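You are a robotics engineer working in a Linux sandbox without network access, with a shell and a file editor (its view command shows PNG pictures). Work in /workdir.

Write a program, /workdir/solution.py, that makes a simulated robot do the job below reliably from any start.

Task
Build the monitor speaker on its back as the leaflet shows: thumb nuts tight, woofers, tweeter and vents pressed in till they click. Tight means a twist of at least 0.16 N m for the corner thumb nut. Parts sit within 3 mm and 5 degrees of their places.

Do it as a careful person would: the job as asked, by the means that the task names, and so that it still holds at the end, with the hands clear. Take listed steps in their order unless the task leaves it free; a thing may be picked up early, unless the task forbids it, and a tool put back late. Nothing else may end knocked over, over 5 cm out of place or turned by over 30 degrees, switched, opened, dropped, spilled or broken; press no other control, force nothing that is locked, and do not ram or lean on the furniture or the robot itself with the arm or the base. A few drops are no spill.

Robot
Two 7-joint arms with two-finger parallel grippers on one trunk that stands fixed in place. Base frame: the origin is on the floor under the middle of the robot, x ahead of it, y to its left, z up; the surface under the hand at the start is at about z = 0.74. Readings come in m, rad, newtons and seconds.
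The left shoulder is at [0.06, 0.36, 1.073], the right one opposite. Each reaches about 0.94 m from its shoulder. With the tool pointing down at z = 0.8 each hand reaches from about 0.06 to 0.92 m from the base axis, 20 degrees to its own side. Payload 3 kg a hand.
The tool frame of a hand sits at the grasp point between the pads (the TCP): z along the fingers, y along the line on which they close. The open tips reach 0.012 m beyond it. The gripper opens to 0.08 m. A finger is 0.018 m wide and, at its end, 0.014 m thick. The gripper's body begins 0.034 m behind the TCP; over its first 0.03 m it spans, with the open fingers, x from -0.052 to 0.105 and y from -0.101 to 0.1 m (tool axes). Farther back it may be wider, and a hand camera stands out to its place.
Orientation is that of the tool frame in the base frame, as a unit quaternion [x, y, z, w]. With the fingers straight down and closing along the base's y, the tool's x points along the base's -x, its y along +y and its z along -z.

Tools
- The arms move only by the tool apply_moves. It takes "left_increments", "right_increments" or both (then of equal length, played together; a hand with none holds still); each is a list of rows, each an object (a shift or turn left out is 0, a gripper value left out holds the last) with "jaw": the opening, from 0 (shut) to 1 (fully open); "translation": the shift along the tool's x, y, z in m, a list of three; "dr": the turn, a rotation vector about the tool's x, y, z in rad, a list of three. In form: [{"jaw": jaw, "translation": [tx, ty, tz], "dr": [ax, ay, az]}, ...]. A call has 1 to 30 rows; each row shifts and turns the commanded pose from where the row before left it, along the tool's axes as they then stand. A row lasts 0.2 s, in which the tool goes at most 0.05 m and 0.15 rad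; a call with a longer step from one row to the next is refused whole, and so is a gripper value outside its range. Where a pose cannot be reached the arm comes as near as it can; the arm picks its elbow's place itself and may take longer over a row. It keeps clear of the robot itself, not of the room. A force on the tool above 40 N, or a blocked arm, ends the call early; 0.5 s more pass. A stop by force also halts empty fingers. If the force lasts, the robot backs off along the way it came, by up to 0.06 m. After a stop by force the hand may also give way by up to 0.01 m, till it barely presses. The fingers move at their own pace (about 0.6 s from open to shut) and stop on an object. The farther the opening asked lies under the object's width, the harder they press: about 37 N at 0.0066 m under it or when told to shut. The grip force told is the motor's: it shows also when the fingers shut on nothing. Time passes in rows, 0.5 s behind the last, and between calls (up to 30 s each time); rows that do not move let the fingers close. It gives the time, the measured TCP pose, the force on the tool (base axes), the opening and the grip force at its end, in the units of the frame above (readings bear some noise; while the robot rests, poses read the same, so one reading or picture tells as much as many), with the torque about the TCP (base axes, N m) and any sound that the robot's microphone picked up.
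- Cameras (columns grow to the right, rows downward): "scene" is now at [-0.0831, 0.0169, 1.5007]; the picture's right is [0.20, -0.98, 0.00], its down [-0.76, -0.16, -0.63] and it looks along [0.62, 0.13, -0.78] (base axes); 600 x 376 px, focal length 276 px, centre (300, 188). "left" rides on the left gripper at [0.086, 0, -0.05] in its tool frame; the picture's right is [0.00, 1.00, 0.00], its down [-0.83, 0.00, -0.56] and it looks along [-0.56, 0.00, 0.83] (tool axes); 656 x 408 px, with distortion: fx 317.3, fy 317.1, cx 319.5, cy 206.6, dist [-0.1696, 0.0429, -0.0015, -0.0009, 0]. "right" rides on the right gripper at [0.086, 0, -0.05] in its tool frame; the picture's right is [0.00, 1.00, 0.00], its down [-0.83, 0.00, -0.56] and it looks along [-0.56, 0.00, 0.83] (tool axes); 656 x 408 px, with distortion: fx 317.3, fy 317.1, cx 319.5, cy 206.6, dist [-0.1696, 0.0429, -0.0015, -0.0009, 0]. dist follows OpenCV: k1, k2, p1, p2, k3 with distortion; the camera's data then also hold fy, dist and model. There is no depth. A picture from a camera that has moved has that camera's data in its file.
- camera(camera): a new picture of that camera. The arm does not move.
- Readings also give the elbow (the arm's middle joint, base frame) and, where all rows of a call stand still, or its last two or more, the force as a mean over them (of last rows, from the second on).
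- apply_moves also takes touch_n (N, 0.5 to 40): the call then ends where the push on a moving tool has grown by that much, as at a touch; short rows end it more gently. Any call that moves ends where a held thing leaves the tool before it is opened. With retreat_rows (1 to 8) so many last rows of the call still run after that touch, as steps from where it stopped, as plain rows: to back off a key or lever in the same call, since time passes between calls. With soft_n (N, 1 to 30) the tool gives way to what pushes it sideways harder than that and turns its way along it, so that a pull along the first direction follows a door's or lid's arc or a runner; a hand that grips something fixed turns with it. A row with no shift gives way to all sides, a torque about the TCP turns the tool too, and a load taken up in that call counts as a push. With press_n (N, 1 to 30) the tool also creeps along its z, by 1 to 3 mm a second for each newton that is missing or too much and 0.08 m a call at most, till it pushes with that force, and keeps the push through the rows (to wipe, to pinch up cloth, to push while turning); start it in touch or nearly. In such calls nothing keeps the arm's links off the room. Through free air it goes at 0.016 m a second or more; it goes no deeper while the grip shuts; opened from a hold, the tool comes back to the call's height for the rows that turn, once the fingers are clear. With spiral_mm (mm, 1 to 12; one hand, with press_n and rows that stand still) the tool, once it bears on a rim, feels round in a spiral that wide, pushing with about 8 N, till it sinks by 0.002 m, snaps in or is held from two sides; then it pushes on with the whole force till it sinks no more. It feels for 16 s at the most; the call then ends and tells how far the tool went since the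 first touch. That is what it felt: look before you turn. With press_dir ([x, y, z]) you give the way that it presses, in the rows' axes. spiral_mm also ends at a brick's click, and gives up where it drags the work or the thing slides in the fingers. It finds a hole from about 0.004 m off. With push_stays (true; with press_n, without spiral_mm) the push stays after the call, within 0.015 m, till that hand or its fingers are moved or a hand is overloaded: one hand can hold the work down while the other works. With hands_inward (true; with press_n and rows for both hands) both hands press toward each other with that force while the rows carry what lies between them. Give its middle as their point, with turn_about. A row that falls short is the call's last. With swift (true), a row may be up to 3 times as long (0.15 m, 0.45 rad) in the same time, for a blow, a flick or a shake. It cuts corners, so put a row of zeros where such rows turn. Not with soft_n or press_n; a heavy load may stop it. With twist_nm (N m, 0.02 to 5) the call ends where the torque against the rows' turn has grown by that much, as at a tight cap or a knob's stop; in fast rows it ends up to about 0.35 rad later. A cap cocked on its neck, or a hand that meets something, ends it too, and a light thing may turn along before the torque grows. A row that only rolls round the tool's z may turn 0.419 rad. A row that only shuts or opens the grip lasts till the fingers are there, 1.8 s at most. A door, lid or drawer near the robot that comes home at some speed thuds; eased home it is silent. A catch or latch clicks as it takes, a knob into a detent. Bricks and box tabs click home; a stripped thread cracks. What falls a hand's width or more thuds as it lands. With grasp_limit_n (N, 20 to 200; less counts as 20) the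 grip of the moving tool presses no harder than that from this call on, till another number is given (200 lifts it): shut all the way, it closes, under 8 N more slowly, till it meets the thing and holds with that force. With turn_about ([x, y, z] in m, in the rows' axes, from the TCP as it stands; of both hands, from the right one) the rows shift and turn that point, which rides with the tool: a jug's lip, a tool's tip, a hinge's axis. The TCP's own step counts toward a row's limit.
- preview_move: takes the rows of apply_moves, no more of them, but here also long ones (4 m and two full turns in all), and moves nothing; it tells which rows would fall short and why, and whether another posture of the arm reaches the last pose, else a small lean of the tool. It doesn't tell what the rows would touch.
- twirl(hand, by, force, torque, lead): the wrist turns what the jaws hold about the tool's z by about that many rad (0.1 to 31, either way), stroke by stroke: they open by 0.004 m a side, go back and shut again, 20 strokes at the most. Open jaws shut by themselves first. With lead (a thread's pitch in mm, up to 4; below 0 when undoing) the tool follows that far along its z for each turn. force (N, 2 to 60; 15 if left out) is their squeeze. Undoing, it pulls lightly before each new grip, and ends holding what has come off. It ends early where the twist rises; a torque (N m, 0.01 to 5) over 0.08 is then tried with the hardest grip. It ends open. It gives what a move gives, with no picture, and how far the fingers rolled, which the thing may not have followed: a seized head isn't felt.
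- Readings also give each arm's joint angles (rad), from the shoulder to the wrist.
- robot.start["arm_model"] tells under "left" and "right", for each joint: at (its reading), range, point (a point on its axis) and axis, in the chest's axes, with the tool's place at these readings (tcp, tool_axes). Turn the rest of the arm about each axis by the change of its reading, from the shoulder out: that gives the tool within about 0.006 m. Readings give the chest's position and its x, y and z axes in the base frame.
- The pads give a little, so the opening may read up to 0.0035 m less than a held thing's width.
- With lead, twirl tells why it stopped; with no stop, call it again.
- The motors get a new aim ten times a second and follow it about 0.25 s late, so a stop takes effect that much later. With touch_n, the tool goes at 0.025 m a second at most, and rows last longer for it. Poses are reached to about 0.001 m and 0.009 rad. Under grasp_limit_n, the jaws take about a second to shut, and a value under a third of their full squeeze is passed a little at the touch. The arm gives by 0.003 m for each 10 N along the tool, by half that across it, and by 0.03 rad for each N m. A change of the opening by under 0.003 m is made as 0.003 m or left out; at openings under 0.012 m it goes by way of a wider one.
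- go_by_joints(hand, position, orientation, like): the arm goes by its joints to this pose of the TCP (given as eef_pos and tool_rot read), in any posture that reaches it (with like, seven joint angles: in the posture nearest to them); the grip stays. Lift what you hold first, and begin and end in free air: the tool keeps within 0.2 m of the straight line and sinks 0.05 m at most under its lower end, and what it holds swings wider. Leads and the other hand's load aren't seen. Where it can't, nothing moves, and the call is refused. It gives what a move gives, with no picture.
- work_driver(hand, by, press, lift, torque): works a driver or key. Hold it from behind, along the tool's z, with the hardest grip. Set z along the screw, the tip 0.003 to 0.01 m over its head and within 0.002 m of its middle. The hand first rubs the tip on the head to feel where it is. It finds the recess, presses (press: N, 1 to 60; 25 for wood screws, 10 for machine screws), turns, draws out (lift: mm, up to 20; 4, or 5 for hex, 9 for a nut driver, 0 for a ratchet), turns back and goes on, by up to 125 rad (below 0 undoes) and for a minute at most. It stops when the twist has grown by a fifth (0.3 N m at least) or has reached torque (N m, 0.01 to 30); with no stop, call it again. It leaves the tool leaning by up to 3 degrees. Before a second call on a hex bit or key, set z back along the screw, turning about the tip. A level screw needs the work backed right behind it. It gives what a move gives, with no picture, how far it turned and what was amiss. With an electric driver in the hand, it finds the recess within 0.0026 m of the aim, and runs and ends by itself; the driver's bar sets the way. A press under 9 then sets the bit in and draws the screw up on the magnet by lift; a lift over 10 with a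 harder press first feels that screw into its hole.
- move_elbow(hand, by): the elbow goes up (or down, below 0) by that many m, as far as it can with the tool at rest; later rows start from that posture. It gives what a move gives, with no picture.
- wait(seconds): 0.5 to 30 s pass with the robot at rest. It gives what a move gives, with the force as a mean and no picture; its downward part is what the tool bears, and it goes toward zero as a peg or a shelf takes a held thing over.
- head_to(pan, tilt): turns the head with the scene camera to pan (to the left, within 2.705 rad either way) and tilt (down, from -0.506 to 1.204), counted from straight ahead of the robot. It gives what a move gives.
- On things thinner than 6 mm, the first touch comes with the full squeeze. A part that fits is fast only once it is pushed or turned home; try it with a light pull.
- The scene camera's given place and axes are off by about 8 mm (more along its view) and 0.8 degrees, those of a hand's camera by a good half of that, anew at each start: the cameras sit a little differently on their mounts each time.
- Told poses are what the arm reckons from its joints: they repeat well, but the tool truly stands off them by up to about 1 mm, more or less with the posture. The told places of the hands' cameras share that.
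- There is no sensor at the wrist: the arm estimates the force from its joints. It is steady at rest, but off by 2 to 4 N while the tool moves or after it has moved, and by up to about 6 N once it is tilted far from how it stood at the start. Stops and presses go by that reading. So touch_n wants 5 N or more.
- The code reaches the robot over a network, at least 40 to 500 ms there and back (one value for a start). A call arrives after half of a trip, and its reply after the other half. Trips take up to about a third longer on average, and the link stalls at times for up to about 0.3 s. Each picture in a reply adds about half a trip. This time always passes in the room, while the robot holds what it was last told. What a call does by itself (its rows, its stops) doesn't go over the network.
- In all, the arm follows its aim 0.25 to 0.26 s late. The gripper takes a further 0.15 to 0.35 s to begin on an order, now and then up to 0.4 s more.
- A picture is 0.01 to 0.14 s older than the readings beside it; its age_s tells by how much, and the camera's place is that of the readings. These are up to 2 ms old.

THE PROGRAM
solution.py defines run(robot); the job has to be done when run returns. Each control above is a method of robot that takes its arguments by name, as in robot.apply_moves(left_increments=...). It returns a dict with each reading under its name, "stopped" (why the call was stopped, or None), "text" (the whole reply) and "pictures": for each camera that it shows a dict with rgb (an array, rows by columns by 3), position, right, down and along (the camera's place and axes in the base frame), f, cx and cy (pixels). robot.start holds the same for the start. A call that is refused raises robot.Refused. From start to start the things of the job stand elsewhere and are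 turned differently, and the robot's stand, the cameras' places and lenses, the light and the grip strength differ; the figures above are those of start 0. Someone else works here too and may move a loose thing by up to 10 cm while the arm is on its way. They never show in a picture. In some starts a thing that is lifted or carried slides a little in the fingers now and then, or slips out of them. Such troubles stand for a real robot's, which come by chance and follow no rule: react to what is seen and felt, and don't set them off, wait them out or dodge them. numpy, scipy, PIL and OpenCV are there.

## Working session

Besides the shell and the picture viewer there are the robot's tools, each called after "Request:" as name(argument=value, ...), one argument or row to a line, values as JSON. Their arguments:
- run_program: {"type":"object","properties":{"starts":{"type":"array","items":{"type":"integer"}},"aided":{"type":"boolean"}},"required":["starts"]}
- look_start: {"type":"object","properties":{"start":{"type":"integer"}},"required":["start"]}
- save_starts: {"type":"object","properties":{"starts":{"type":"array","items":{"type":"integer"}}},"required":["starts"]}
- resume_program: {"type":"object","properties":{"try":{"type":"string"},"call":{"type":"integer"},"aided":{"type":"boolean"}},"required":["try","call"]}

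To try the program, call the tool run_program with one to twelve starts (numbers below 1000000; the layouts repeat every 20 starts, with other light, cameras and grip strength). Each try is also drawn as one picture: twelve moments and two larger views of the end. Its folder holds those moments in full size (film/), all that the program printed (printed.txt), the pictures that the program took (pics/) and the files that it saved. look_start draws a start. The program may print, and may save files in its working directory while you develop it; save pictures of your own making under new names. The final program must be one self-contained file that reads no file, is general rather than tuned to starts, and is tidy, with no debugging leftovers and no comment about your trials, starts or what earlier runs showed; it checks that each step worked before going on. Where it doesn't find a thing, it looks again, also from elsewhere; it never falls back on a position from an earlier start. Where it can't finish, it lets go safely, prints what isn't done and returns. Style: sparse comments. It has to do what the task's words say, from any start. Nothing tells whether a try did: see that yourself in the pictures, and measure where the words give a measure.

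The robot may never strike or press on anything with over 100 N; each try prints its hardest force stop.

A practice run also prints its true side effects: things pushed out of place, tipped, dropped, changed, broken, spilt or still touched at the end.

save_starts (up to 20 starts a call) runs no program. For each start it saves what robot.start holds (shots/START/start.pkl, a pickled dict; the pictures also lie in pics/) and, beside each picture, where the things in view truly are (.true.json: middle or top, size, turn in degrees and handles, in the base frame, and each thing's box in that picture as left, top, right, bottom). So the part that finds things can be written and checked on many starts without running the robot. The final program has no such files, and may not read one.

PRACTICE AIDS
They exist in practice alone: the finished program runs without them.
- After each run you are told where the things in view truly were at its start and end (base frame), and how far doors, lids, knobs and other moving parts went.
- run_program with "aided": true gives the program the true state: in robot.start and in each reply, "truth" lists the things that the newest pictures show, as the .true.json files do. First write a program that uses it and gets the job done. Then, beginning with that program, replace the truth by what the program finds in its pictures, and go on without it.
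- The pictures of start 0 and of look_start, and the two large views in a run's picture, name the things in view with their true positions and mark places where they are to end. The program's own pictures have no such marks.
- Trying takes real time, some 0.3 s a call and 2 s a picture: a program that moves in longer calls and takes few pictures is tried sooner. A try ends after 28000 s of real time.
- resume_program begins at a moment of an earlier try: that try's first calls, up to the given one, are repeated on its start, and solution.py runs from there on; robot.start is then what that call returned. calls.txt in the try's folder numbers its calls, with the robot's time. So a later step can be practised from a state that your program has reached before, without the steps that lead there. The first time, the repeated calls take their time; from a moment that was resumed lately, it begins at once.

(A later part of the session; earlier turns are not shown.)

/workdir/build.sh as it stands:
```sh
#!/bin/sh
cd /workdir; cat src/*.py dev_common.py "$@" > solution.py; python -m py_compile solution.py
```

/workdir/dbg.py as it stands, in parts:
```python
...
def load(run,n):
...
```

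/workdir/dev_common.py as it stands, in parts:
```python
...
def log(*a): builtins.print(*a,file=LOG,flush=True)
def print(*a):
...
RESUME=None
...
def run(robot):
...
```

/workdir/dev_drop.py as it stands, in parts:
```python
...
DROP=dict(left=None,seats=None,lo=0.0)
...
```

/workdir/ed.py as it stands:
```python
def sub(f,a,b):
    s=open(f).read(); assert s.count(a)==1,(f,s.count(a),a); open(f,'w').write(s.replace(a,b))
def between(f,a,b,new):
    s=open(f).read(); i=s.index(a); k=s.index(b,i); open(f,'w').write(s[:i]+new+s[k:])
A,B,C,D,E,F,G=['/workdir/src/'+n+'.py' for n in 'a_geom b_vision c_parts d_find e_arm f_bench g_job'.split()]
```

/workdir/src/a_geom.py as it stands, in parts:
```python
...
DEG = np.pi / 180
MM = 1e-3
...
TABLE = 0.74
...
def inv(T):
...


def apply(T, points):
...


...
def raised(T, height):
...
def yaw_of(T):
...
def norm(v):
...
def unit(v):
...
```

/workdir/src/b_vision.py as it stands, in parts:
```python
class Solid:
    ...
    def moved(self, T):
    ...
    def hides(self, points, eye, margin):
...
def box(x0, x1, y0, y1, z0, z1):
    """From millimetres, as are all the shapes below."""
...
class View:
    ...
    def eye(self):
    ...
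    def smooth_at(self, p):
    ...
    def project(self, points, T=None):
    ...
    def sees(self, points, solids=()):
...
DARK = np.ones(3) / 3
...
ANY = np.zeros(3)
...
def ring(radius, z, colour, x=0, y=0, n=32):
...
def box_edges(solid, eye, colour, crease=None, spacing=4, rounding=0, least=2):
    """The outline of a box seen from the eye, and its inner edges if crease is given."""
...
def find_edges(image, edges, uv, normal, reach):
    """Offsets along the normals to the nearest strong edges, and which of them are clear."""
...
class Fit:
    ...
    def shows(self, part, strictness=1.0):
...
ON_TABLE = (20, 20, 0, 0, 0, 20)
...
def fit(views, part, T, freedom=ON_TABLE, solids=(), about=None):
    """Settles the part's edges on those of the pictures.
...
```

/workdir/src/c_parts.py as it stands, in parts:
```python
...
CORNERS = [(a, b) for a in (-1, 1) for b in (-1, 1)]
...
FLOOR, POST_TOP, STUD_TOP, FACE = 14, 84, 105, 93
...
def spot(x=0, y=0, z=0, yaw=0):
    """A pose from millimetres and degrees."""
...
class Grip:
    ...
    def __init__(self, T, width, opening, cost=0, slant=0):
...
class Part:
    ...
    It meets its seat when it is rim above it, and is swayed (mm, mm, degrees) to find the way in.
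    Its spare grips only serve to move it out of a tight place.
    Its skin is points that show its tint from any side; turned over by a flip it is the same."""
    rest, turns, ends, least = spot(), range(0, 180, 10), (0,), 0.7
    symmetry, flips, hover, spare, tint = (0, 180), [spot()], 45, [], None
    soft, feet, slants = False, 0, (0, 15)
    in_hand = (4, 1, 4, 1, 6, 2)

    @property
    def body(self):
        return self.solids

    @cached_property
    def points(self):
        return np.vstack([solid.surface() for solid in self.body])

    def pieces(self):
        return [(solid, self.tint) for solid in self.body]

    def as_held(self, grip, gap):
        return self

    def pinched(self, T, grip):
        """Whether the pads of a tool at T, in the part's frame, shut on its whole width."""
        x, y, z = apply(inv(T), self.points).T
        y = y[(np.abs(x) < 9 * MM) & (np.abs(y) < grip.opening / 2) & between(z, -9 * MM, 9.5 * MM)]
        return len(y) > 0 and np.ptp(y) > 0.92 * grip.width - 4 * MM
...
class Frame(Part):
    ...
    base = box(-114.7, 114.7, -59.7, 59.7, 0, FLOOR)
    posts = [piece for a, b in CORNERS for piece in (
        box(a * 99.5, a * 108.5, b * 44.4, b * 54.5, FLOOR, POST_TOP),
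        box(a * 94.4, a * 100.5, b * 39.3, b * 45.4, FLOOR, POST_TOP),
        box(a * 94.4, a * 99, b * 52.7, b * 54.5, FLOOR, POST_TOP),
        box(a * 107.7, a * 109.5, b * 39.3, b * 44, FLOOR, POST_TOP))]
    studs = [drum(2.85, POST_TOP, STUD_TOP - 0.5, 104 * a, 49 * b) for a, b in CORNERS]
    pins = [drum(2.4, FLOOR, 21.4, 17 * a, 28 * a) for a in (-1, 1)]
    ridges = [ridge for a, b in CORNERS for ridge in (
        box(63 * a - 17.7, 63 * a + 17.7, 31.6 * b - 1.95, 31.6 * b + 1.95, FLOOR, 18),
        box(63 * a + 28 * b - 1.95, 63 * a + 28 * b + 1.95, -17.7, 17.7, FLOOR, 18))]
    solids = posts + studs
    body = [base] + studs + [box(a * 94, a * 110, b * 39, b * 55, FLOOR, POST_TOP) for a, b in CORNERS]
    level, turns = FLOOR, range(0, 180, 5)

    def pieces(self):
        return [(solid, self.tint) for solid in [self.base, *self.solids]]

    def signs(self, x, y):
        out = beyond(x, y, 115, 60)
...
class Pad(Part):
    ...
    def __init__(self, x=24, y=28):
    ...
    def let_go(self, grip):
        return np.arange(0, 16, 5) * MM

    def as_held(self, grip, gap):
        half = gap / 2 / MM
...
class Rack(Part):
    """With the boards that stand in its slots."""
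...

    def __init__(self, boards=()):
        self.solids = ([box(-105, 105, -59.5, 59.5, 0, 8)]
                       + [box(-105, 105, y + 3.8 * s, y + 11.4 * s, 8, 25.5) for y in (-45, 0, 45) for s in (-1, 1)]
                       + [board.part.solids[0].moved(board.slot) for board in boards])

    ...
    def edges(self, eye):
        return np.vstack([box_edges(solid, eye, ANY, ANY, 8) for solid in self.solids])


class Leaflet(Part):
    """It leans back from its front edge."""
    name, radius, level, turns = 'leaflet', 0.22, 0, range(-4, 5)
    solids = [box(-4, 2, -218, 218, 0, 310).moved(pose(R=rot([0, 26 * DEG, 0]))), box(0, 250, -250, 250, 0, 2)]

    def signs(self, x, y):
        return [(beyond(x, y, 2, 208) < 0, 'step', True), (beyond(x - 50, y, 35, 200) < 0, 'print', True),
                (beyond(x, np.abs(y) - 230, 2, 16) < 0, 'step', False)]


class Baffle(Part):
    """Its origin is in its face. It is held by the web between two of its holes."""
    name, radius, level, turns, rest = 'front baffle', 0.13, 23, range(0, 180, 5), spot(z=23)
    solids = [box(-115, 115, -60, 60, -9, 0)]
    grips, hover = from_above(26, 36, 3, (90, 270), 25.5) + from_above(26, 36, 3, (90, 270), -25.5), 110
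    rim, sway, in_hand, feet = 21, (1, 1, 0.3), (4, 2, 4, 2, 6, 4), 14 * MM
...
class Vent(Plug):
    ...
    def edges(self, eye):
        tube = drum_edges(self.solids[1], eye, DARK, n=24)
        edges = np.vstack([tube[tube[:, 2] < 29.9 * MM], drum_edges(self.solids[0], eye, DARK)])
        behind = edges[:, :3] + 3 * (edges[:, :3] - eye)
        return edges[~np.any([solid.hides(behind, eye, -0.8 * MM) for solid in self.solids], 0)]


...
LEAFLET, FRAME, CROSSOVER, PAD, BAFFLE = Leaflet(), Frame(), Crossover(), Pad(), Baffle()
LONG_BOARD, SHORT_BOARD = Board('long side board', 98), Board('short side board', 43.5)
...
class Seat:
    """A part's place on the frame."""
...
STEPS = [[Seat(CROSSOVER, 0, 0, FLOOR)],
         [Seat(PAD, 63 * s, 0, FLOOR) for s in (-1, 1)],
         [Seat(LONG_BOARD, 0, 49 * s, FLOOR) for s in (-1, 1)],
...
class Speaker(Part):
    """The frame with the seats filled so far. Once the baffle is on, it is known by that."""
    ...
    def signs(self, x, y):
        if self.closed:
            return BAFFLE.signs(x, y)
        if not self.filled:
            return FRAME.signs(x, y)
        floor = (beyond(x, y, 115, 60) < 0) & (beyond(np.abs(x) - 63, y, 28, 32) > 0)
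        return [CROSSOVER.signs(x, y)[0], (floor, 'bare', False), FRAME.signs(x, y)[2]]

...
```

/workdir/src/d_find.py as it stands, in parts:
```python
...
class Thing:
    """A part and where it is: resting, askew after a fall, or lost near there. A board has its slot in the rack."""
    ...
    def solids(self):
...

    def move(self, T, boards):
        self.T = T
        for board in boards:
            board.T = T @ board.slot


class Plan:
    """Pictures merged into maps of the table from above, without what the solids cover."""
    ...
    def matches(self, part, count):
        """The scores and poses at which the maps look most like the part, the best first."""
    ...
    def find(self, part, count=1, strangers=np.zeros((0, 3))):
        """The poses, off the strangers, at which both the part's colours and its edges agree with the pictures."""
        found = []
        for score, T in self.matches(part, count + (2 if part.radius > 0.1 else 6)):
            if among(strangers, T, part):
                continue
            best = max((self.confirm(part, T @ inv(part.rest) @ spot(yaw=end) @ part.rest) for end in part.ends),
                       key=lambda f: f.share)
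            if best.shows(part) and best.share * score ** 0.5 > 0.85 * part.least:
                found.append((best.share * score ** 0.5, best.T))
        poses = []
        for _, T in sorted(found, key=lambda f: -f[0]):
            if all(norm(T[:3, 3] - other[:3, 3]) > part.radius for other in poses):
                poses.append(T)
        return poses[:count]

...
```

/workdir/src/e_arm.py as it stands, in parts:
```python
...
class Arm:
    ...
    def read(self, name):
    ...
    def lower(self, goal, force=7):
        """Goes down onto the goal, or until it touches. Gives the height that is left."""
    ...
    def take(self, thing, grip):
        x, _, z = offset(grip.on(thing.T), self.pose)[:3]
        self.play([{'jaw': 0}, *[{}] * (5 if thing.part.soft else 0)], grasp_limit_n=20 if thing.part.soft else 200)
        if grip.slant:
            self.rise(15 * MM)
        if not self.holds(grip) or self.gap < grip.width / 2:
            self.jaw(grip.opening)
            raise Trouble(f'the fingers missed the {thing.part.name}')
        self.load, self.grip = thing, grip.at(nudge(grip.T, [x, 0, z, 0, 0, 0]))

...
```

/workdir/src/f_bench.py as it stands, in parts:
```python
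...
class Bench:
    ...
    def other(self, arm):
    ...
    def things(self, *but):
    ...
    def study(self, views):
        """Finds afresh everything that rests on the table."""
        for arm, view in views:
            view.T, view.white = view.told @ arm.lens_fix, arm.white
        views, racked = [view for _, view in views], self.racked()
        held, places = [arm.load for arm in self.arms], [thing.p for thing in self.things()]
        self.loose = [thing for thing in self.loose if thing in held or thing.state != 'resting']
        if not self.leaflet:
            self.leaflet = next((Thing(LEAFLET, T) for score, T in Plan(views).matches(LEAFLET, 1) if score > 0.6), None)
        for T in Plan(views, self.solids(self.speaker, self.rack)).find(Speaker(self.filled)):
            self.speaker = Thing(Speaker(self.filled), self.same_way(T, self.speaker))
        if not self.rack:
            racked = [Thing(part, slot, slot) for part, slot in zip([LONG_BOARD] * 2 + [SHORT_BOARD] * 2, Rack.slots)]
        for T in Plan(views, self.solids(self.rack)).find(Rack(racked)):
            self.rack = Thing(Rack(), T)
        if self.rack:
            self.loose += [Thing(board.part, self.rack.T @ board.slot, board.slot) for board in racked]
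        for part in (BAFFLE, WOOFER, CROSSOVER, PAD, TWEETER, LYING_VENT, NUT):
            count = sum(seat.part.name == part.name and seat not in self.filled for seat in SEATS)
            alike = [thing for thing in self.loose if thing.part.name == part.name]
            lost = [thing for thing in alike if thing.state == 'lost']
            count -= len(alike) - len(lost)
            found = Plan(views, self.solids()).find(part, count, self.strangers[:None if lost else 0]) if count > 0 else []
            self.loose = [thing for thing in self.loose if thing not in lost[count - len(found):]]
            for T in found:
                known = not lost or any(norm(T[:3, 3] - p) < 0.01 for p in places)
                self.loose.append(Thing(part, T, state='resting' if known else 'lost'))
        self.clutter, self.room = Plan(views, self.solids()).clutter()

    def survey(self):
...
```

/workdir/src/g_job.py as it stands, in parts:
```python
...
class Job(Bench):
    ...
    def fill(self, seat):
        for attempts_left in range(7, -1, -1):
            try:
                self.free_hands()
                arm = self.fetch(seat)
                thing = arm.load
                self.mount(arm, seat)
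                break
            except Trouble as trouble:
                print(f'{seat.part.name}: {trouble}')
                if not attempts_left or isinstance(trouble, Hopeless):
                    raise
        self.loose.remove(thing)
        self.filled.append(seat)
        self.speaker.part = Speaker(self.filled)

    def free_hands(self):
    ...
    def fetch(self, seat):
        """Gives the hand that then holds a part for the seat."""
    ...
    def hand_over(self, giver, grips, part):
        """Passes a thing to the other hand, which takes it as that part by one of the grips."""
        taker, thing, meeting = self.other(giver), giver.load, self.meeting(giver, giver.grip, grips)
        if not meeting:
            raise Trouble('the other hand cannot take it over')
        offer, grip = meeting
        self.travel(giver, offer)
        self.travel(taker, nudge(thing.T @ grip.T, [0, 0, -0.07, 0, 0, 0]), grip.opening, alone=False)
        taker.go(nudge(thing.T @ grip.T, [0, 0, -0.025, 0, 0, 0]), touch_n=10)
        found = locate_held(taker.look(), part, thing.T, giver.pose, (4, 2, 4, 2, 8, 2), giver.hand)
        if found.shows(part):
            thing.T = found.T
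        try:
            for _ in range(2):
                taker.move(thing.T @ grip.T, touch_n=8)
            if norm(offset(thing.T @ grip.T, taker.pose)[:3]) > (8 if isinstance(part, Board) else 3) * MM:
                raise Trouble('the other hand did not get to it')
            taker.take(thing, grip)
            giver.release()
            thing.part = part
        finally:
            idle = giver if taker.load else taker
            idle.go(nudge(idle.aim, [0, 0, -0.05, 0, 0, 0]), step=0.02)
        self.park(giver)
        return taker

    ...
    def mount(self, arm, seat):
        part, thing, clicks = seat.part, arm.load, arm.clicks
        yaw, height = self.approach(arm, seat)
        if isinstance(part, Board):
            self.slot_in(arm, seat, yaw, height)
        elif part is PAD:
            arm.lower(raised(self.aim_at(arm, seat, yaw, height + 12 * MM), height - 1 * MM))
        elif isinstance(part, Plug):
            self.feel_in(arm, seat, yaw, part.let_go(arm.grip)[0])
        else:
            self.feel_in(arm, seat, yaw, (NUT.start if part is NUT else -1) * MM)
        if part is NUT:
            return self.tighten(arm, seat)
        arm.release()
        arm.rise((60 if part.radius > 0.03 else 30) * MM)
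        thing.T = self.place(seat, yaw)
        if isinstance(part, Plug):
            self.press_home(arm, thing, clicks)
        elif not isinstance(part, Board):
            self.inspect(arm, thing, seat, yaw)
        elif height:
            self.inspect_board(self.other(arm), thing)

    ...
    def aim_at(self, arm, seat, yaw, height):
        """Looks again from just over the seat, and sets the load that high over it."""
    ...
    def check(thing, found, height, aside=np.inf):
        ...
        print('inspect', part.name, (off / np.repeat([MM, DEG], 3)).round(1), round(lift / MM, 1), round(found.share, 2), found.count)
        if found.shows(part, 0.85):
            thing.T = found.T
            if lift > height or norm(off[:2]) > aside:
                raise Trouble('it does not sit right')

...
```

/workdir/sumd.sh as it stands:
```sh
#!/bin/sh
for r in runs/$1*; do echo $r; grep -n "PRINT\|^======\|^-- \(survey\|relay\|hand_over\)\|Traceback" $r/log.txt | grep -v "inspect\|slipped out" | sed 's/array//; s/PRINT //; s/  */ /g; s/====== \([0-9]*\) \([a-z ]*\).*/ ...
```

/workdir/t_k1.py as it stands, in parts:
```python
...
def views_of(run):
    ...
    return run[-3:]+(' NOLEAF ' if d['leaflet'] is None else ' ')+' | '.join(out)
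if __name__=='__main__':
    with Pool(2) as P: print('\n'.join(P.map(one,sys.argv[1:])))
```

```bash
cd /workdir && python - <<'E'
from ed import *
sub(C,"""        return edges[~np.any([solid.hides(behind, eye, -0.8 * MM) for solid in self.solids], 0)]
""","""        outline = edges[~np.any([solid.hides(behind, eye, -0.8 * MM) for solid in self.solids], 0)]
        return np.vstack([outline, ring(8.15, 37.7, ANY, n=24)]) if eye[2] > 0.045 and norm(eye) < 0.17 else outline
""")
sub(E,"self.gap < grip.width / 2","self.gap < 0.3 * grip.width")
sub(G,"if found.shows(part):\n            thing.T = found.T\n        try:","if found.shows(part, 0.85):\n            thing.T = found.T\n        try:")
sub(G,"(8 if isinstance(part, Board) else 3)","(8 if isinstance(part, Board) else 5)")
E
cat > t_k4.py <<'E'
from t_k1 import *
def one(run):
    d,vs=views_of(run)
    out=[]
    for sel in ([0,1,2,3],[0,2,3],[1,2,3],[2,3],[2]):
      racked=[Thing(p,s,s) for p,s in zip([LONG_BOARD]*2+[SHORT_BOARD]*2,Rack.slots)]; R=Rack(racked)
      sol=([] if d['leaflet'] is None else Thing(LEAFLET,d['leaflet']).body)+Thing(Speaker(),d['speaker']).body
      break
    S=[]
    for e in (0,180):
        T=d['rack']@spot(yaw=e); s=np.zeros(4)
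        for v in vs:
            f=fit([v],R,T,ON_TABLE,sol)
            if f.count<30: continue
            class Ends(Rack):
                def edges(self,eye):
                    E=np.vstack([box_edges(b,eye,ANY,ANY,2,1) for b in self.solids[7:]])
                    return E[np.abs(E[:,5])>0.9]
            g=fit([v],Ends(racked),f.T,[1e-3]*6,sol)
            s+=[f.share,f.count,g.share,g.count]
        S.append(s)
    return run[-3:]+' %s'%((S[0]-S[1])/(S[0]+S[1])*100).round(1)
if __name__=='__main__':
    with Pool(2) as P: R=P.map(one,sys.argv[1:])
    for i in range(0,len(R),4): print(' | '.join(R[i:i+4]))
E
OMP_NUM_THREADS=1 python t_k4.py $(ls runs | grep "^040\|^027")
```

```text
120 [ 3.1  4.2 25.6 31.7] | 121 [ 3.   4.  33.6 37.9] | 122 [ 2.4  1.4 16.9 11.2] | 123 [13.3  6.  34.1 35.1]
124 [ 2.5  3.  22.6 25.7] | 125 [ 3.2  5.3 28.3 35.7] | 126 [ 5.   6.  33.4 36.9] | 127 [ 4.4  6.1 28.1 31.2]
128 [ 3.7  4.7 29.  30.7] | 129 [ 0.2  0.4 22.  29.5] | 130 [ 4.5  5.4 27.6 29.1] | 131 [ 3.   3.7 20.8 24.8]
132 [ 2.8  3.3 24.1 26.2] | 133 [ 5.4  5.9 31.9 35.1] | 134 [ 4.3  3.7 29.3 30.5] | 135 [ 3.9  5.3 29.5 33.4]
136 [ -3.   -3.3 -19.5 -20.3] | 137 [ 2.9  4.3 19.2 26.4] | 138 [ 2.7  2.9 24.1 27.3] | 139 [ 4.8  7.2 35.5 47.3]
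```

```bash
cd /workdir && python - <<'E'
from ed import *
sub(C,"""    def as_held(self, grip, gap):
        return self

    def pinched""","""    def as_held(self, grip, gap):
        return self

    def oriented(self, views, T, solids):
        return T

    def pinched""")
sub(C,"""    def __init__(self, boards=()):
        self.solids""","""    def __init__(self, boards=()):
        self.boards = boards
        self.solids""")
sub(C,"""        return np.vstack([box_edges(solid, eye, ANY, ANY, 8) for solid in self.solids])

""","""        return np.vstack([box_edges(solid, eye, ANY, ANY, 8) for solid in self.solids])

    def oriented(self, views, T, solids):
        def support(T):
            return sum(fit([view], BoardEnds(self.boards), fit([view], self, T, solids=solids).T, [0.001] * 6, solids).count
                       for view in views)

        return max(T, T @ spot(yaw=180), key=support) if self.boards else T


class BoardEnds(Rack):
    \"\"\"The upright edges of the boards, which alone tell one end of the rack from the other.\"\"\"

    def edges(self, eye):
        edges = np.vstack([box_edges(solid, eye, ANY, ANY, 2, 1) for solid in self.solids[-len(self.boards):]])
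        return edges[np.abs(edges[:, 5]) > 0.9]

""")
sub(D,"        return poses[:count]","        return [part.oriented(self.views, T, self.solids) for T in poses[:count]]")
sub(G,"""                self.free_hands()
                arm = self.fetch(seat)""","""                self.free_hands()
                if attempts_left in (4, 1):
                    self.survey()
                arm = self.fetch(seat)""")
sub(G,"""            arm.lower(raised(self.aim_at(arm, seat, yaw, height + 12 * MM), height - 1 * MM))""",
"""            self.aim_at(arm, seat, yaw, height)""")
sub(C,"""        return np.arange(0, 16, 5) * MM

    def as_held""","""        return np.arange(7, 18, 5) * MM

    def as_held""")
E
cat > dev_r.py <<'E'
DROP.update(seats=[],last=2); RESUME=('040_start139',62)
E
./build.sh dev_drop.py dev_r.py; cat > t_k5.py <<'E'
from t_k1 import *
for run in sys.argv[1:]:
    d,vs=views_of(run)
    if d['leaflet'] is None or 1: print(run,[(round(float(s),2),T[:2,3].round(3),round(yaw_of(T)/DEG)) for s,T in Plan(vs).matches(LEAFLET,1)],d['leaflet'] is None)
E
OMP_NUM_THREADS=1 python t_k5.py $(ls runs | grep "^040")
```

```text
040_start130 [(0.96, array([0.78, 0.19]), 1)] False
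040_start131 [(0.93, array([0.77, 0.02]), 4)] False
040_start132 [(0.91, array([0.78, 0.04]), 0)] False
040_start133 [(0.96, array([0.77, 0.13]), -1)] False
040_start134 [(0.97, array([0.73, 0.08]), 0)] False
040_start135 [(0.97, array([0.82, 0.02]), -2)] False
040_start136 [(0.97, array([ 0.73, -0.07]), 0)] False
040_start137 [(0.48, array([0.82, 0.22]), -4)] True
040_start138 [(0.97, array([0.76, 0.12]), -2)] False
040_start139 [(0.77, array([0.83, 0.12]), 0)] False
```

Request:
resume_program(
  try="040_start139",
  call=62,
)

```text
start 139: the program ran to its end; ended at 650 s after 235 calls; force stops 0; side effects: none; picture: runs/041_start139/film.png
truly, at the start (base frame, m): speaker frame middle [0.608, 0.117, 0.792], turned -88.0 degrees; crossover board middle [0.745, 0.089, 0.75], turned 44.0 degrees; damping pad middle [0.484, 0.369, 0.755], turned 30.0 degrees; damping pad middle [0.391, 0.346, 0.755], turned 64.0 degrees; long side board middle [0.721, 0.403, 0.783], turned -93.0 degrees; long side board middle [0.766, 0.4, 0.783], turned -93.0 degrees; short side board middle [0.679, 0.463, 0.783], turned -93.0 degrees; short side board middle [0.673, 0.347, 0.783], turned -93.0 degrees; front baffle middle [0.445, 0.143, 0.758], turned -88.0 degrees; corner thumb nut middle [0.717, -0.174, 0.747], turned -1.0 degrees; corner thumb nut middle [0.638, -0.147, 0.747], turned -34.0 degrees; corner thumb nut middle [0.557, -0.062, 0.747], turned 20.0 degrees; corner thumb nut middle [0.492, -0.181, 0.747], turned -21.0 degrees; tweeter middle [0.69, -0.044, 0.752], turned 3.0 degrees; bass vent middle [0.484, -0.296, 0.751], turned -48.0 degrees; bass vent middle [0.75, -0.049, 0.751], turned -30.0 degrees
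truly, at the end (base frame, m): speaker frame middle [0.608, 0.117, 0.792], turned -88.0 degrees; crossover board middle [0.608, 0.117, 0.764], turned 93.0 degrees; damping pad middle [0.609, 0.054, 0.769], turned -88.0 degrees; damping pad middle [0.621, -0.082, 0.755], turned -30.0 degrees; long side board middle [0.721, 0.403, 0.783], turned -93.0 degrees; long side board middle [0.766, 0.4, 0.783], turned -93.0 degrees; short side board middle [0.679, 0.463, 0.783], turned -93.0 degrees; short side board middle [0.673, 0.347, 0.783], turned -93.0 degrees; front baffle middle [0.445, 0.143, 0.758], turned -88.0 degrees; corner thumb nut middle [0.717, -0.174, 0.747], turned -1.0 degrees; corner thumb nut middle [0.638, -0.147, 0.747], turned -34.0 degrees; corner thumb nut middle [0.557, -0.062, 0.747], turned 20.0 degrees; corner thumb nut middle [0.492, -0.181, 0.747], turned -21.0 degrees; tweeter middle [0.69, -0.044, 0.752], turned 3.0 degrees; bass vent middle [0.484, -0.296, 0.751], turned -48.0 degrees; bass vent middle [0.75, -0.049, 0.751], turned -30.0 degrees
GIVEN UP damping pad
```

```bash
cd /workdir && python t_k2.py 041; ./sumd.sh 041; tail -30 runs/041_start139/log.txt | cut -c1-200;  python dbg.py 040_start137 2 1 2r 3r 6r 7r
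```

```text
139 l g 65.8 z 778.9 yaw -87.1 off along/across 1.8 -0.2 lift 5.6 |  [-0.1 0.5 -0. ] [-0.1 -0.1 0.1] 1.00 n25
139 l g 66.1 z 778.5 yaw -87.7 off along/across 2.4 0.5 lift 5.6 |  [ 0. -0. 0.1] [ 0. 0. -0.1] 1.00 n29
139 l g 65.8 z 779.4 yaw -87.7 off along/across 1.9 0.0 lift 5.7 |  [ 1.6 0.3 -1.9] [ 0.1 -0. -0.1] 1.00 n25
runs/041_start139
;@62 damping pad ;damping pad: it does not sit right;damping pad: it does not sit right;damping pad: it does not sit right;survey;damping pad: the left arm did not get where it was sent;damping pad: the left arm did not get where it was sent;damping pad: the left arm did not get where it was sent;survey;damping pad: the right arm did not get where it was sent;damping pad: the right arm did not get where it was sent;stopped: the right arm did not get where it was sent;NOT DONE;
  #276 603s r x1  [621.1 -83.7 778.5] 59.8 [ 1. -2.  2.] g68.3 0N m0.11 J0.3,-0.3 
  #277 605s r x5 touch=8 [621.2 -84.1 759. ] 59.8 [ 0. -1.  1.] g68.3 0N m0.05 J0.3,-0.3 
  #278 609s r x6 grasp=20 [620.9 -84.1 759.4] 59.9 [ 1. -2.  3.] g27.6 18N m0.03 J0.3,-0.3 
  #279 610s r x3  [620.9 -84.2 789.1] 59.7 [ 2. -2. -0.] g27.6 18N m-0.05 J0.3,-0.3 
-- approach right 
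  #280 612s r x4  [621.  -83.9 929.5] 59.7 [ 0. -2.  0.] g27.6 18N m-0.09 J0.4,-0.2 
  #281 614s r x8  [610.6  52.7 929.2] 2.5 [ 0. -3.  1.] g27.6 17N m0.07 J0.2,-0.1 
 held 38 damping pad [-0.  -0.2 -1.6] [ 0.2  0.1 -0.1] 0.86 n31
 loc 38 speaker frame [ 0.29 -0.02 -0.57] [ 0.    0.   -0.32] 0.64 n487
-- aim_at right   
  #283 622s r x4 touch=12 [610.8  53.8 797.2] 1.7 [ 1. -2.  3.] g27.6 17N m0.01 J0.2,-0.2 stopped in row 4: TOUCH
  #284 624s r x1 touch=9 [611.   53.9 795.4] 1.7 [ 3. -1.  2.] g27.6 17N m-0.07 J0.2,-0.2 stopped in row 1: TOUCH
PRINT damping pad: the right arm did not get where it was sent
PRINT stopped: the right arm did not get where it was sent
-- set_down right 
  #285 625s r x3  [610.3  53.3 927.8] 1.6 [ 0. -2. -1.] g27.3 19N m0.01 J0.2,-0.1 
  #286 628s r x8  [619.8 -83.3 929. ] 59.5 [ 0. -1.  0.] g27.3 19N m0.09 J0.3,-0.2 
  #287 634s r x4 touch=12 [619.2 -84.6 787. ] 59.9 [ 0. -2.  0.] g27.3 19N m-0.02 J0.3,-0.3 
  #288 635s r x1 touch=12 [619.  -84.4 779.3] 59.9 [ 0. -2.  1.] g27.3 19N m0.04 J0.3,-0.3 
  #289 636s r x1  [619.8 -83.3 779.4] 59.9 [ 1. -2.  2.] g27.3 18N m-0.05 J0.3,-0.3 
  #290 637s r x1  [619.9 -83.4 779.4] 59.9 [ 1. -2.  2.] g27.3 19N m-0.05 J0.3,-0.3 
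  #291 638s r x1  [620.8 -84.6 779.5] 59.9 [ 0. -2.  0.] g27.3 19N m-0.05 J0.3,-0.3 
  #292 640s r x5 touch=7 [620.5 -83.9 759.3] 59.9 [ 0. -1.  1.] g27.3 19N m0.05 J0.2,-0.3 stopped in row 5: TOUCH
  #293 642s r x1 touch=7 [620.6 -83.9 759.3] 59.9 [ 0. -1.  1.] g27.3 19N m0.05 J0.2,-0.3 stopped in row 1: TOUCH
  #294 643s r x1  [620.6 -83.8 759.3] 59.9 [ 0. -0.  1.] g58.1 0N m0.06 J0.2,-0.3 
  #295 644s r x3  [620.2 -84.1 798.1] 59.9 [ 0. -1. -0.] g58.1 0N m-0.05 J0.3,-0.3 
  #296 646s r x3  [620.3 -84.9 929.1] 59.9 [ 0. -2.  0.] g58.1 0N m0.06 J0.3,-0.2 
  #297 650s r x14  [ 299.  -598.9 1050.1] 0.2 [ 0. -1.  1.] g58.1 0N m-0.06 J-0.2,-0.1 
PRINT not done: a damping pad is not fitted; a damping pad is not fitted; a long side board is not fitted; a long side board is not fitted; a short side board is not fitted; a short side board is not 
real 487
```

View /workdir/v/a.png

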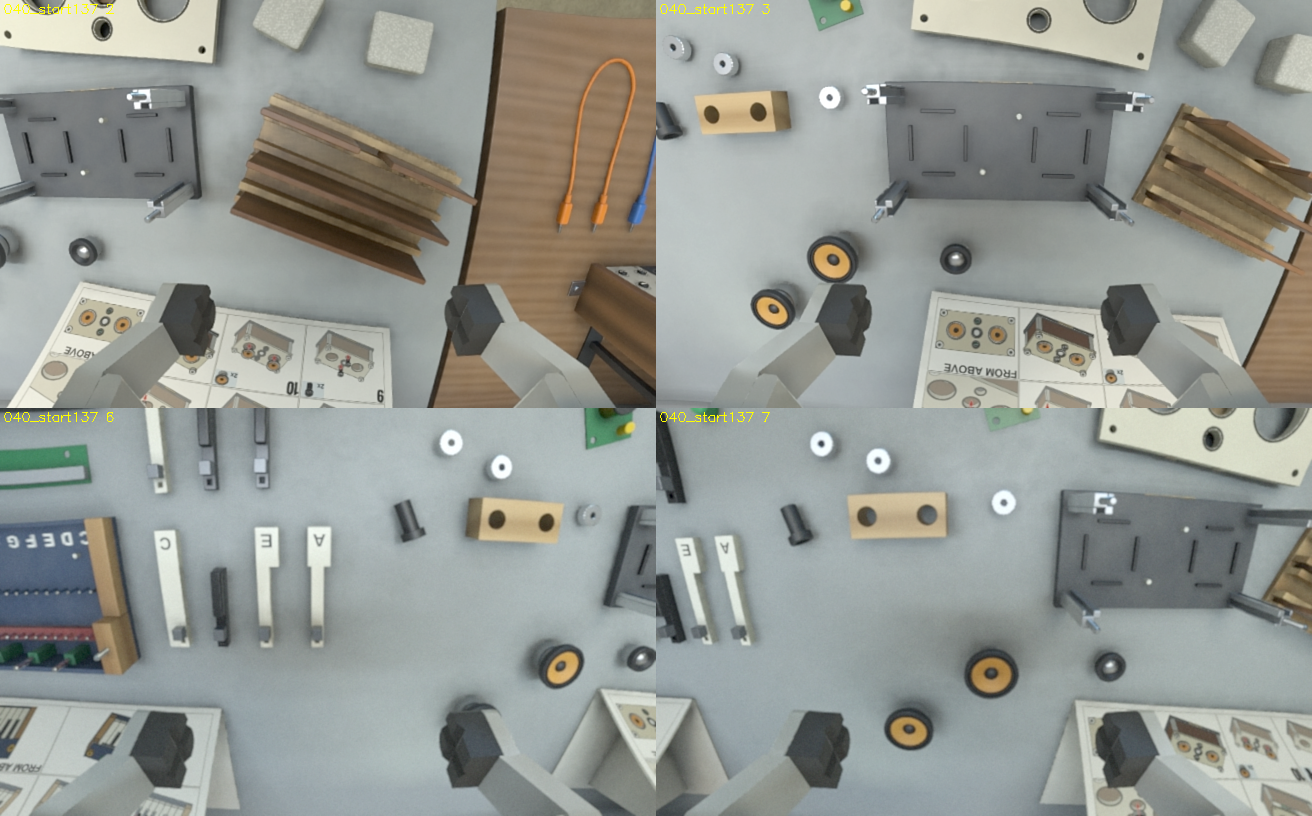

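```bash
cd /workdir && cat > t_k6.py <<'E'
from dbg import *
import re
from multiprocessing import Pool
def one(f):
    run=f.split('/')[1]; L=open(f).read().split('====== ')
    out=[]
    for seg in L[1:4]:
        for n in sorted({int(x.split()[1]) for x in seg.split('\n') if x.startswith(' loc') and 'speaker frame' in x}):
            v=load(run,n); it=[i for i in v.items if isinstance(i[0],Speaker)]
            if not it: continue
            P,T,sol=it[-1]; eye=apply(inv(T),v.eye); im=v.smooth_at(T[:3,3])
            for k,r in enumerate(FRAME.ridges):
                c=r.T[:3,3]/MM; ax=0 if r.half[0]<r.half[1] else 1; s=np.sign(c[ax])
                E=box_edges(r,eye,DARK,spacing=3); E=E[np.abs(E[:,3+1-ax])>0.9]
                for e in np.unique(E[:,[ax,2]].round(5),axis=0):
                    ee=E[(np.abs(E[:,[ax,2]]-e)<1e-5).all(1)]; ee=ee[v.sees(apply(T,ee[:,:3]),list(sol)+[x.moved(T) for x in P.solids]+[x.moved(v.tool) for x in [box(-35,35,-30,30,-12,22)]])]
                    if len(ee)<6: continue
                    uv=v.project(apply(T,ee[:,:3])); d=np.zeros(3); d[ax]=s*MM; g=v.project(apply(T,ee[:,:3]+d))-uv
                    al=v.project(apply(T,ee[:,:3]+1e-4*ee[:,3:6]))-uv; nn=unit(al)[:,::-1]*[1,-1]; o=v.project(apply(T,ee[:,:3]+1e-4*ee[:,6:9]))-uv; nn*=np.sign((o*nn).sum(1))[:,None]
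                    sh,cl=find_edges(im,ee,uv,nn,4)
                    if cl.sum()>=5: out.append((ax,abs(e[0])/MM,e[1]/MM,np.median(sh[cl]/(g*nn).sum(1)[cl]),(s*(eye[ax]-e[0]))/(eye[2]-e[1])))
    return out
if __name__=='__main__':
    with Pool(2) as P: R=np.array(sum(P.map(one,sorted(glob.glob('runs/040*/log.txt'))),[]))
    for k in np.unique(R[:,:3].round(2),axis=0):
        r=R[(np.abs(R[:,:3]-k)<0.02).all(1)]; print(k,len(r),'shift %.2f sd %.2f'%(np.median(r[:,3]),r[:,3].std()),'slope',np.polyfit(r[:,4],r[:,3],1).round(2),'range',np.percentile(r[:,4],[10,90]).round(2))
E
OMP_NUM_THREADS=1 python t_k6.py; python dbg.py 040_start139 2 4 22r:230,80,420,220 23r:220,190,420,330 24r:200,130,430,310 44r:200,130,430,310
```

```text
[ 0.   33.05 14.  ] 88 shift 0.02 sd 0.20 slope [-0.37 -0.18] range [-1.06 -0.28]
[ 0.   33.05 18.  ] 46 shift -0.48 sd 1.21 slope [ 0.58 -0.17] range [0.12 0.57]
[ 0.   36.95 14.  ] 46 shift -0.50 sd 0.44 slope [-1.37 -0.11] range [0.11 0.51]
[ 0.   36.95 18.  ] 69 shift -0.00 sd 1.05 slope [-0.44  0.02] range [-1.16 -0.3 ]
[ 0.   89.05 14.  ] 53 shift -0.65 sd 0.42 slope [-0.79 -1.28] range [-1.17 -0.1 ]
[ 0.   89.05 18.  ] 13 shift 1.62 sd 1.45 slope [-0.27  0.8 ] range [0.23 0.6 ]
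[ 0.   92.95 14.  ] 9 shift -1.65 sd 0.40 slope [ 2.7  -2.35] range [0.21 0.43]
[ 0.   92.95 18.  ] 49 shift -0.84 sd 0.58 slope [-0.55 -1.22] range [-1.22 -0.13]
[ 1.   29.65 14.  ] 139 shift 0.16 sd 0.29 slope [-0.56 -0.04] range [-0.83 -0.12]
[ 1.   29.65 18.  ] 58 shift -0.43 sd 0.58 slope [ 0.3  -0.73] range [0.22 0.58]
[ 1.   33.55 14.  ] 74 shift -0.32 sd 0.18 slope [-0.68 -0.1 ] range [0.2  0.55]
[ 1.   33.55 18.  ] 137 shift 0.14 sd 0.93 slope [-0.08 -0.11] range [-0.88 -0.14]
```

View /workdir/v/a.png

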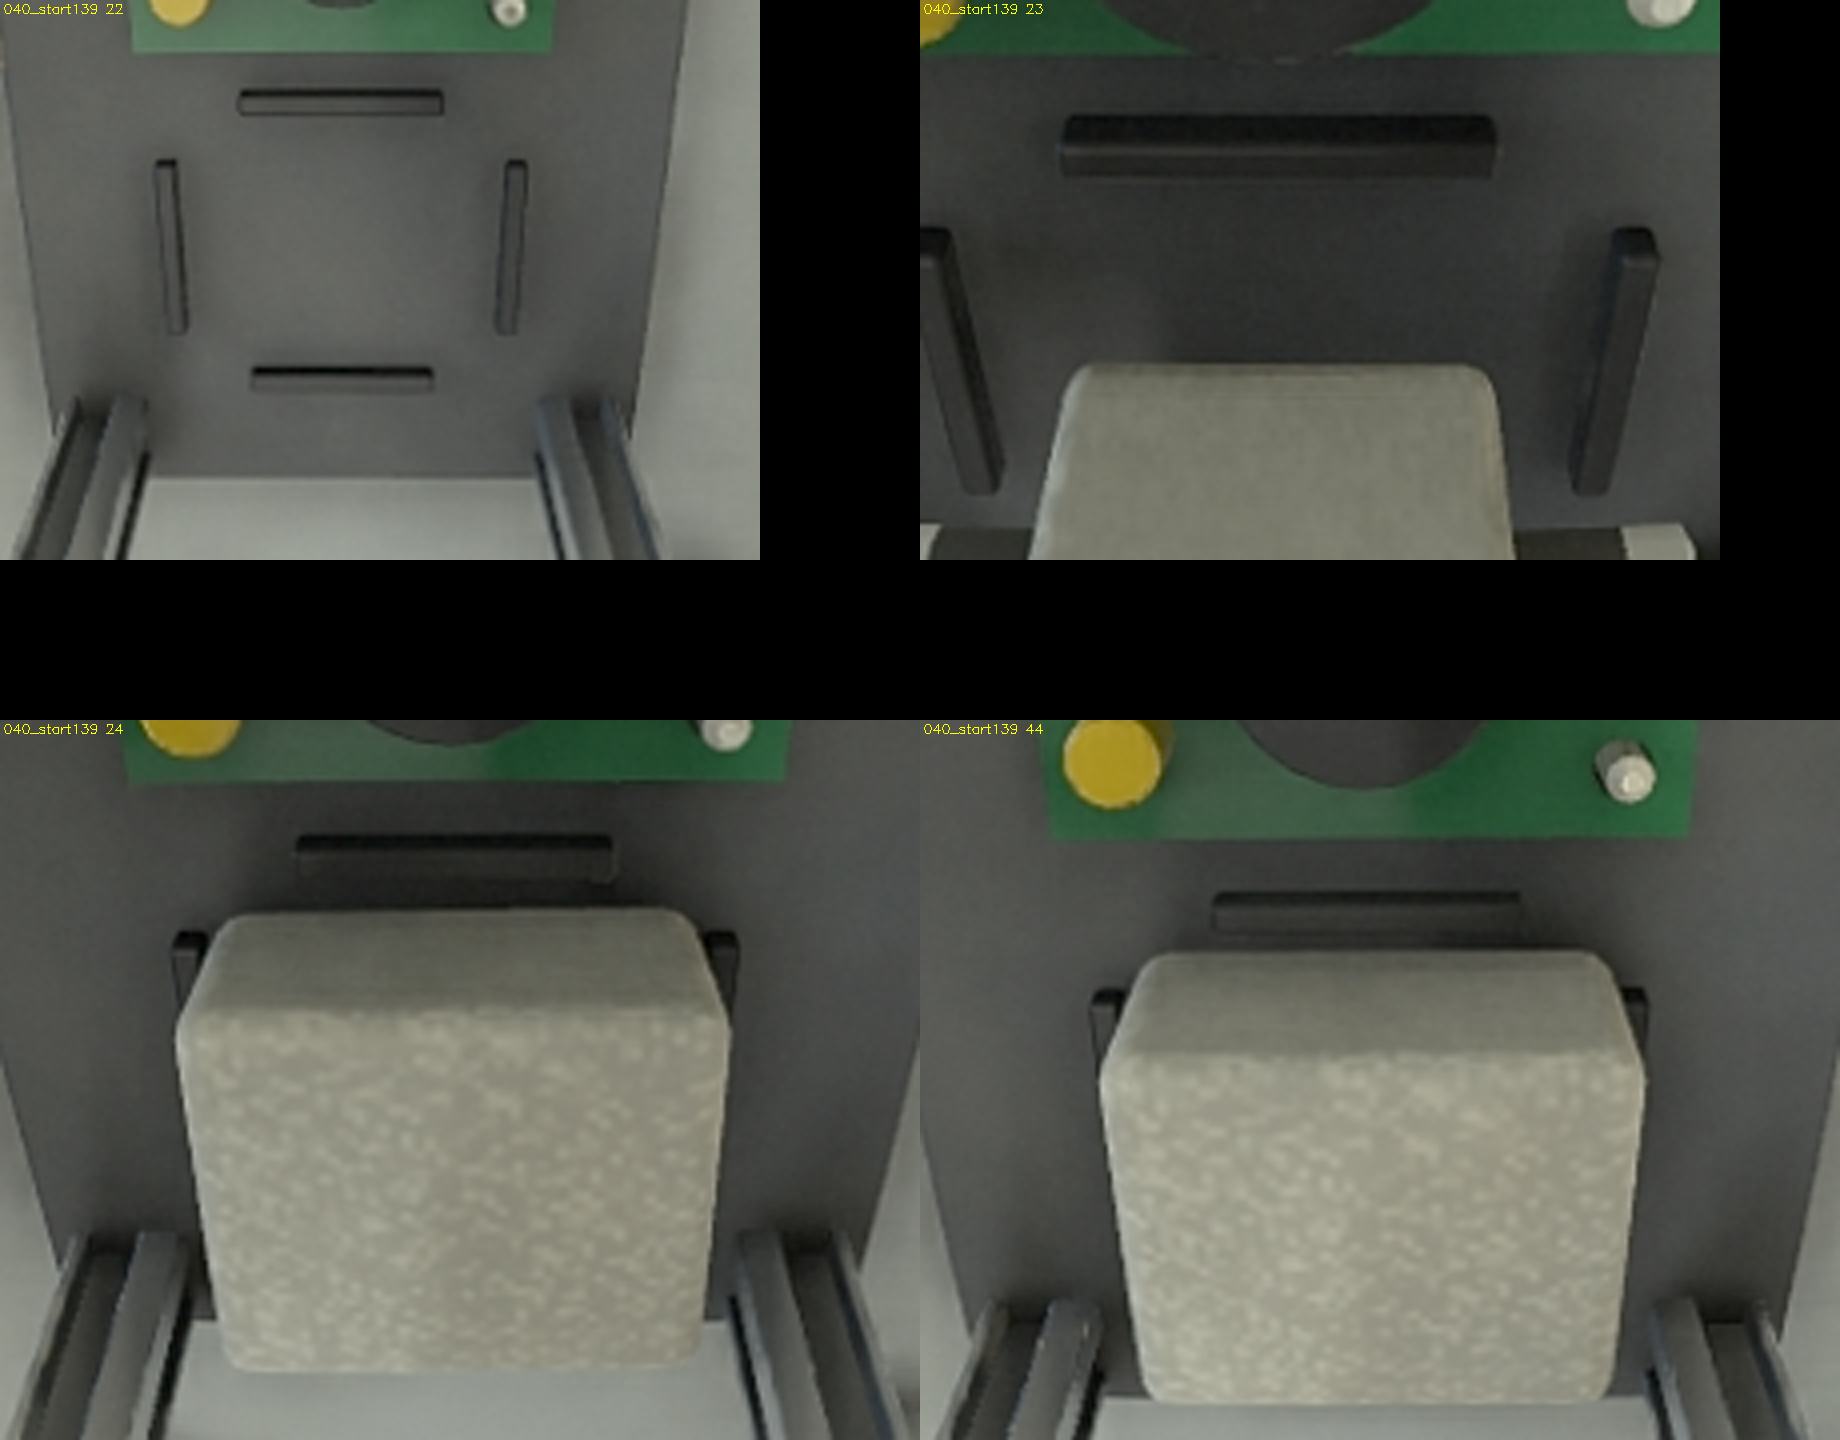

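```bash
cd /workdir && python - <<'E'
from ed import *
sub(G,"""            self.aim_at(arm, seat, yaw, height)
""","""            arm.lower(raised(self.aim_at(arm, seat, yaw, height + 12 * MM), height - 1 * MM))
""")
sub(C,"np.arange(7, 18, 5) * MM","np.arange(0, 16, 5) * MM")
between(C,"    ridges = [","    solids = posts","""    ridges = [ridge for a, b in CORNERS for ridge in (
        box(62.2 * a - 17.7, 62.2 * a + 17.7, 29.6 * b, 33.4 * b, FLOOR, 18.5),
        box(62.2 * a + 25.6 * b, 62.2 * a + 29.4 * b, -17.7, 17.7, FLOOR, 18.5))]
""")
sub(C,"Seat(PAD, 63 * s,","Seat(PAD, 62 * s,")
sub(C,"np.abs(x) - 63, y, 28, 32","np.abs(x) - 62, y, 28, 32")
sub(C,"0.22, 0, range(-4, 5)","0.22, 0, range(-8, 9)")
sub(F,"if score > 0.6), None)","if score > 0.4), None)")
between(F,"        held, places = [arm.load","        if not self.leaflet:\n            self.leaflet","""        held, places = [arm.load for arm in self.arms], [thing.p for thing in self.things()]
        resting = [thing for thing in self.loose if thing not in held and thing.state == 'resting' and thing.on_table]
        self.loose = [thing for thing in self.loose if thing not in resting + racked]
""")
sub(F,"""            self.loose = [thing for thing in self.loose if thing not in lost[count - len(found):]]
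""","""            missing = [Thing(part, thing.T, state='lost') for thing in resting if thing.part.name == part.name
                       and all(norm(thing.p - T[:3, 3]) > 0.01 for T in found)]
            self.loose = [thing for thing in self.loose if thing not in lost] + (lost + missing)[:count - len(found)]
""")
sub(D,"""    def move(self, T, boards):""","""    @property
    def on_table(self):
        return (self.T @ inv(self.part.rest))[2, 3] < TABLE + 5 * MM

    def move(self, T, boards):""")
E
sed -n '/def study/,/def survey/p' src/f_bench.py; OMP_NUM_THREADS=1 python t_k5.py $(ls runs | grep "^040\|^027") | awk '{printf "%s | ", $0} NR%3==0{print ""}' | sed 's/_start//g; s/array//g'
```

```text
    def study(self, views):
        """Finds afresh everything that rests on the table."""
        for arm, view in views:
            view.T, view.white = view.told @ arm.lens_fix, arm.white
        views, racked = [view for _, view in views], self.racked()
        held, places = [arm.load for arm in self.arms], [thing.p for thing in self.things()]
        resting = [thing for thing in self.loose if thing not in held and thing.state == 'resting' and thing.on_table]
        self.loose = [thing for thing in self.loose if thing not in resting + racked]
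        if not self.leaflet:
            self.leaflet = next((Thing(LEAFLET, T) for score, T in Plan(views).matches(LEAFLET, 1) if score > 0.4), None)
        for T in Plan(views, self.solids(self.speaker, self.rack)).find(Speaker(self.filled)):
            self.speaker = Thing(Speaker(self.filled), self.same_way(T, self.speaker))
        if not self.rack:
            racked = [Thing(part, slot, slot) for part, slot in zip([LONG_BOARD] * 2 + [SHORT_BOARD] * 2, Rack.slots)]
        for T in Plan(views, self.solids(self.rack)).find(Rack(racked)):
            self.rack = Thing(Rack(), T)
        if self.rack:
            self.loose += [Thing(board.part, self.rack.T @ board.slot, board.slot) for board in racked]
        for part in (BAFFLE, WOOFER, CROSSOVER, PAD, TWEETER, LYING_VENT, NUT):
            count = sum(seat.part.name == part.name and seat not in self.filled for seat in SEATS)
            alike = [thing for thing in self.loose if thing.part.name == part.name]
            lost = [thing for thing in alike if thing.state == 'lost']
            count -= len(alike) - len(lost)
            found = Plan(views, self.solids()).find(part, count, self.strangers[:None if lost else 0]) if count > 0 else []
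            missing = [Thing(part, thing.T, state='lost') for thing in resting if thing.part.name == part.name
                       and all(norm(thing.p - T[:3, 3]) > 0.01 for T in found)]
            self.loose = [thing for thing in self.loose if thing not in lost] + (lost + missing)[:count - len(found)]
            for T in found:
                known = not lost or any(norm(T[:3, 3] - p) < 0.01 for p in places)
                self.loose.append(Thing(part, T, state='resting' if known else 'lost'))
        self.clutter, self.room = Plan(views, self.solids()).clutter()

    def survey(self):
027120 [(0.97, ([0.84, 0.23]), 0)] False | 027121 [(0.98, ([0.83, 0.06]), -2)] False | 027122 [(0.97, ([0.73, 0.03]), 0)] False | 
027123 [(0.96, ([0.78, 0.  ]), 0)] False | 027124 [(0.95, ([0.78, 0.04]), 0)] False | 027125 [(0.97, ([0.87, 0.25]), 0)] False | 
027126 [(0.95, ([0.78, 0.14]), 2)] False | 027127 [(0.97, ([0.84, 0.05]), 2)] False | 027128 [(0.95, ([0.72, 0.08]), 0)] False | 
027129 [(0.97, ([0.82, 0.07]), 0)] False | 040130 [(0.96, ([0.78, 0.19]), 1)] False | 040131 [(0.94, ([0.77, 0.02]), 5)] False | 
040132 [(0.91, ([0.78, 0.04]), 0)] False | 040133 [(0.96, ([0.77, 0.13]), -1)] False | 040134 [(0.97, ([0.73, 0.08]), 0)] False | 
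040135 [(0.97, ([0.82, 0.02]), -2)] False | 040136 [(0.97, ([ 0.73, -0.07]), 0)] False | 040137 [(0.95, ([0.81, 0.24]), -8)] True | 
040138 [(0.97, ([0.76, 0.12]), -2)] False | 040139 [(0.77, ([0.83, 0.12]), 0)] False | 
```

```bash
cd /workdir && sed -i 's/0.22, 0, range(-8, 9)/0.22, 0, range(-16, 17)/' src/c_parts.py && sed -i 's/if score > 0.4), None)/if score > 0.5), None)/' src/f_bench.py && ./build.sh && cp -r src src_bak_042
```

```text
(no output)
```

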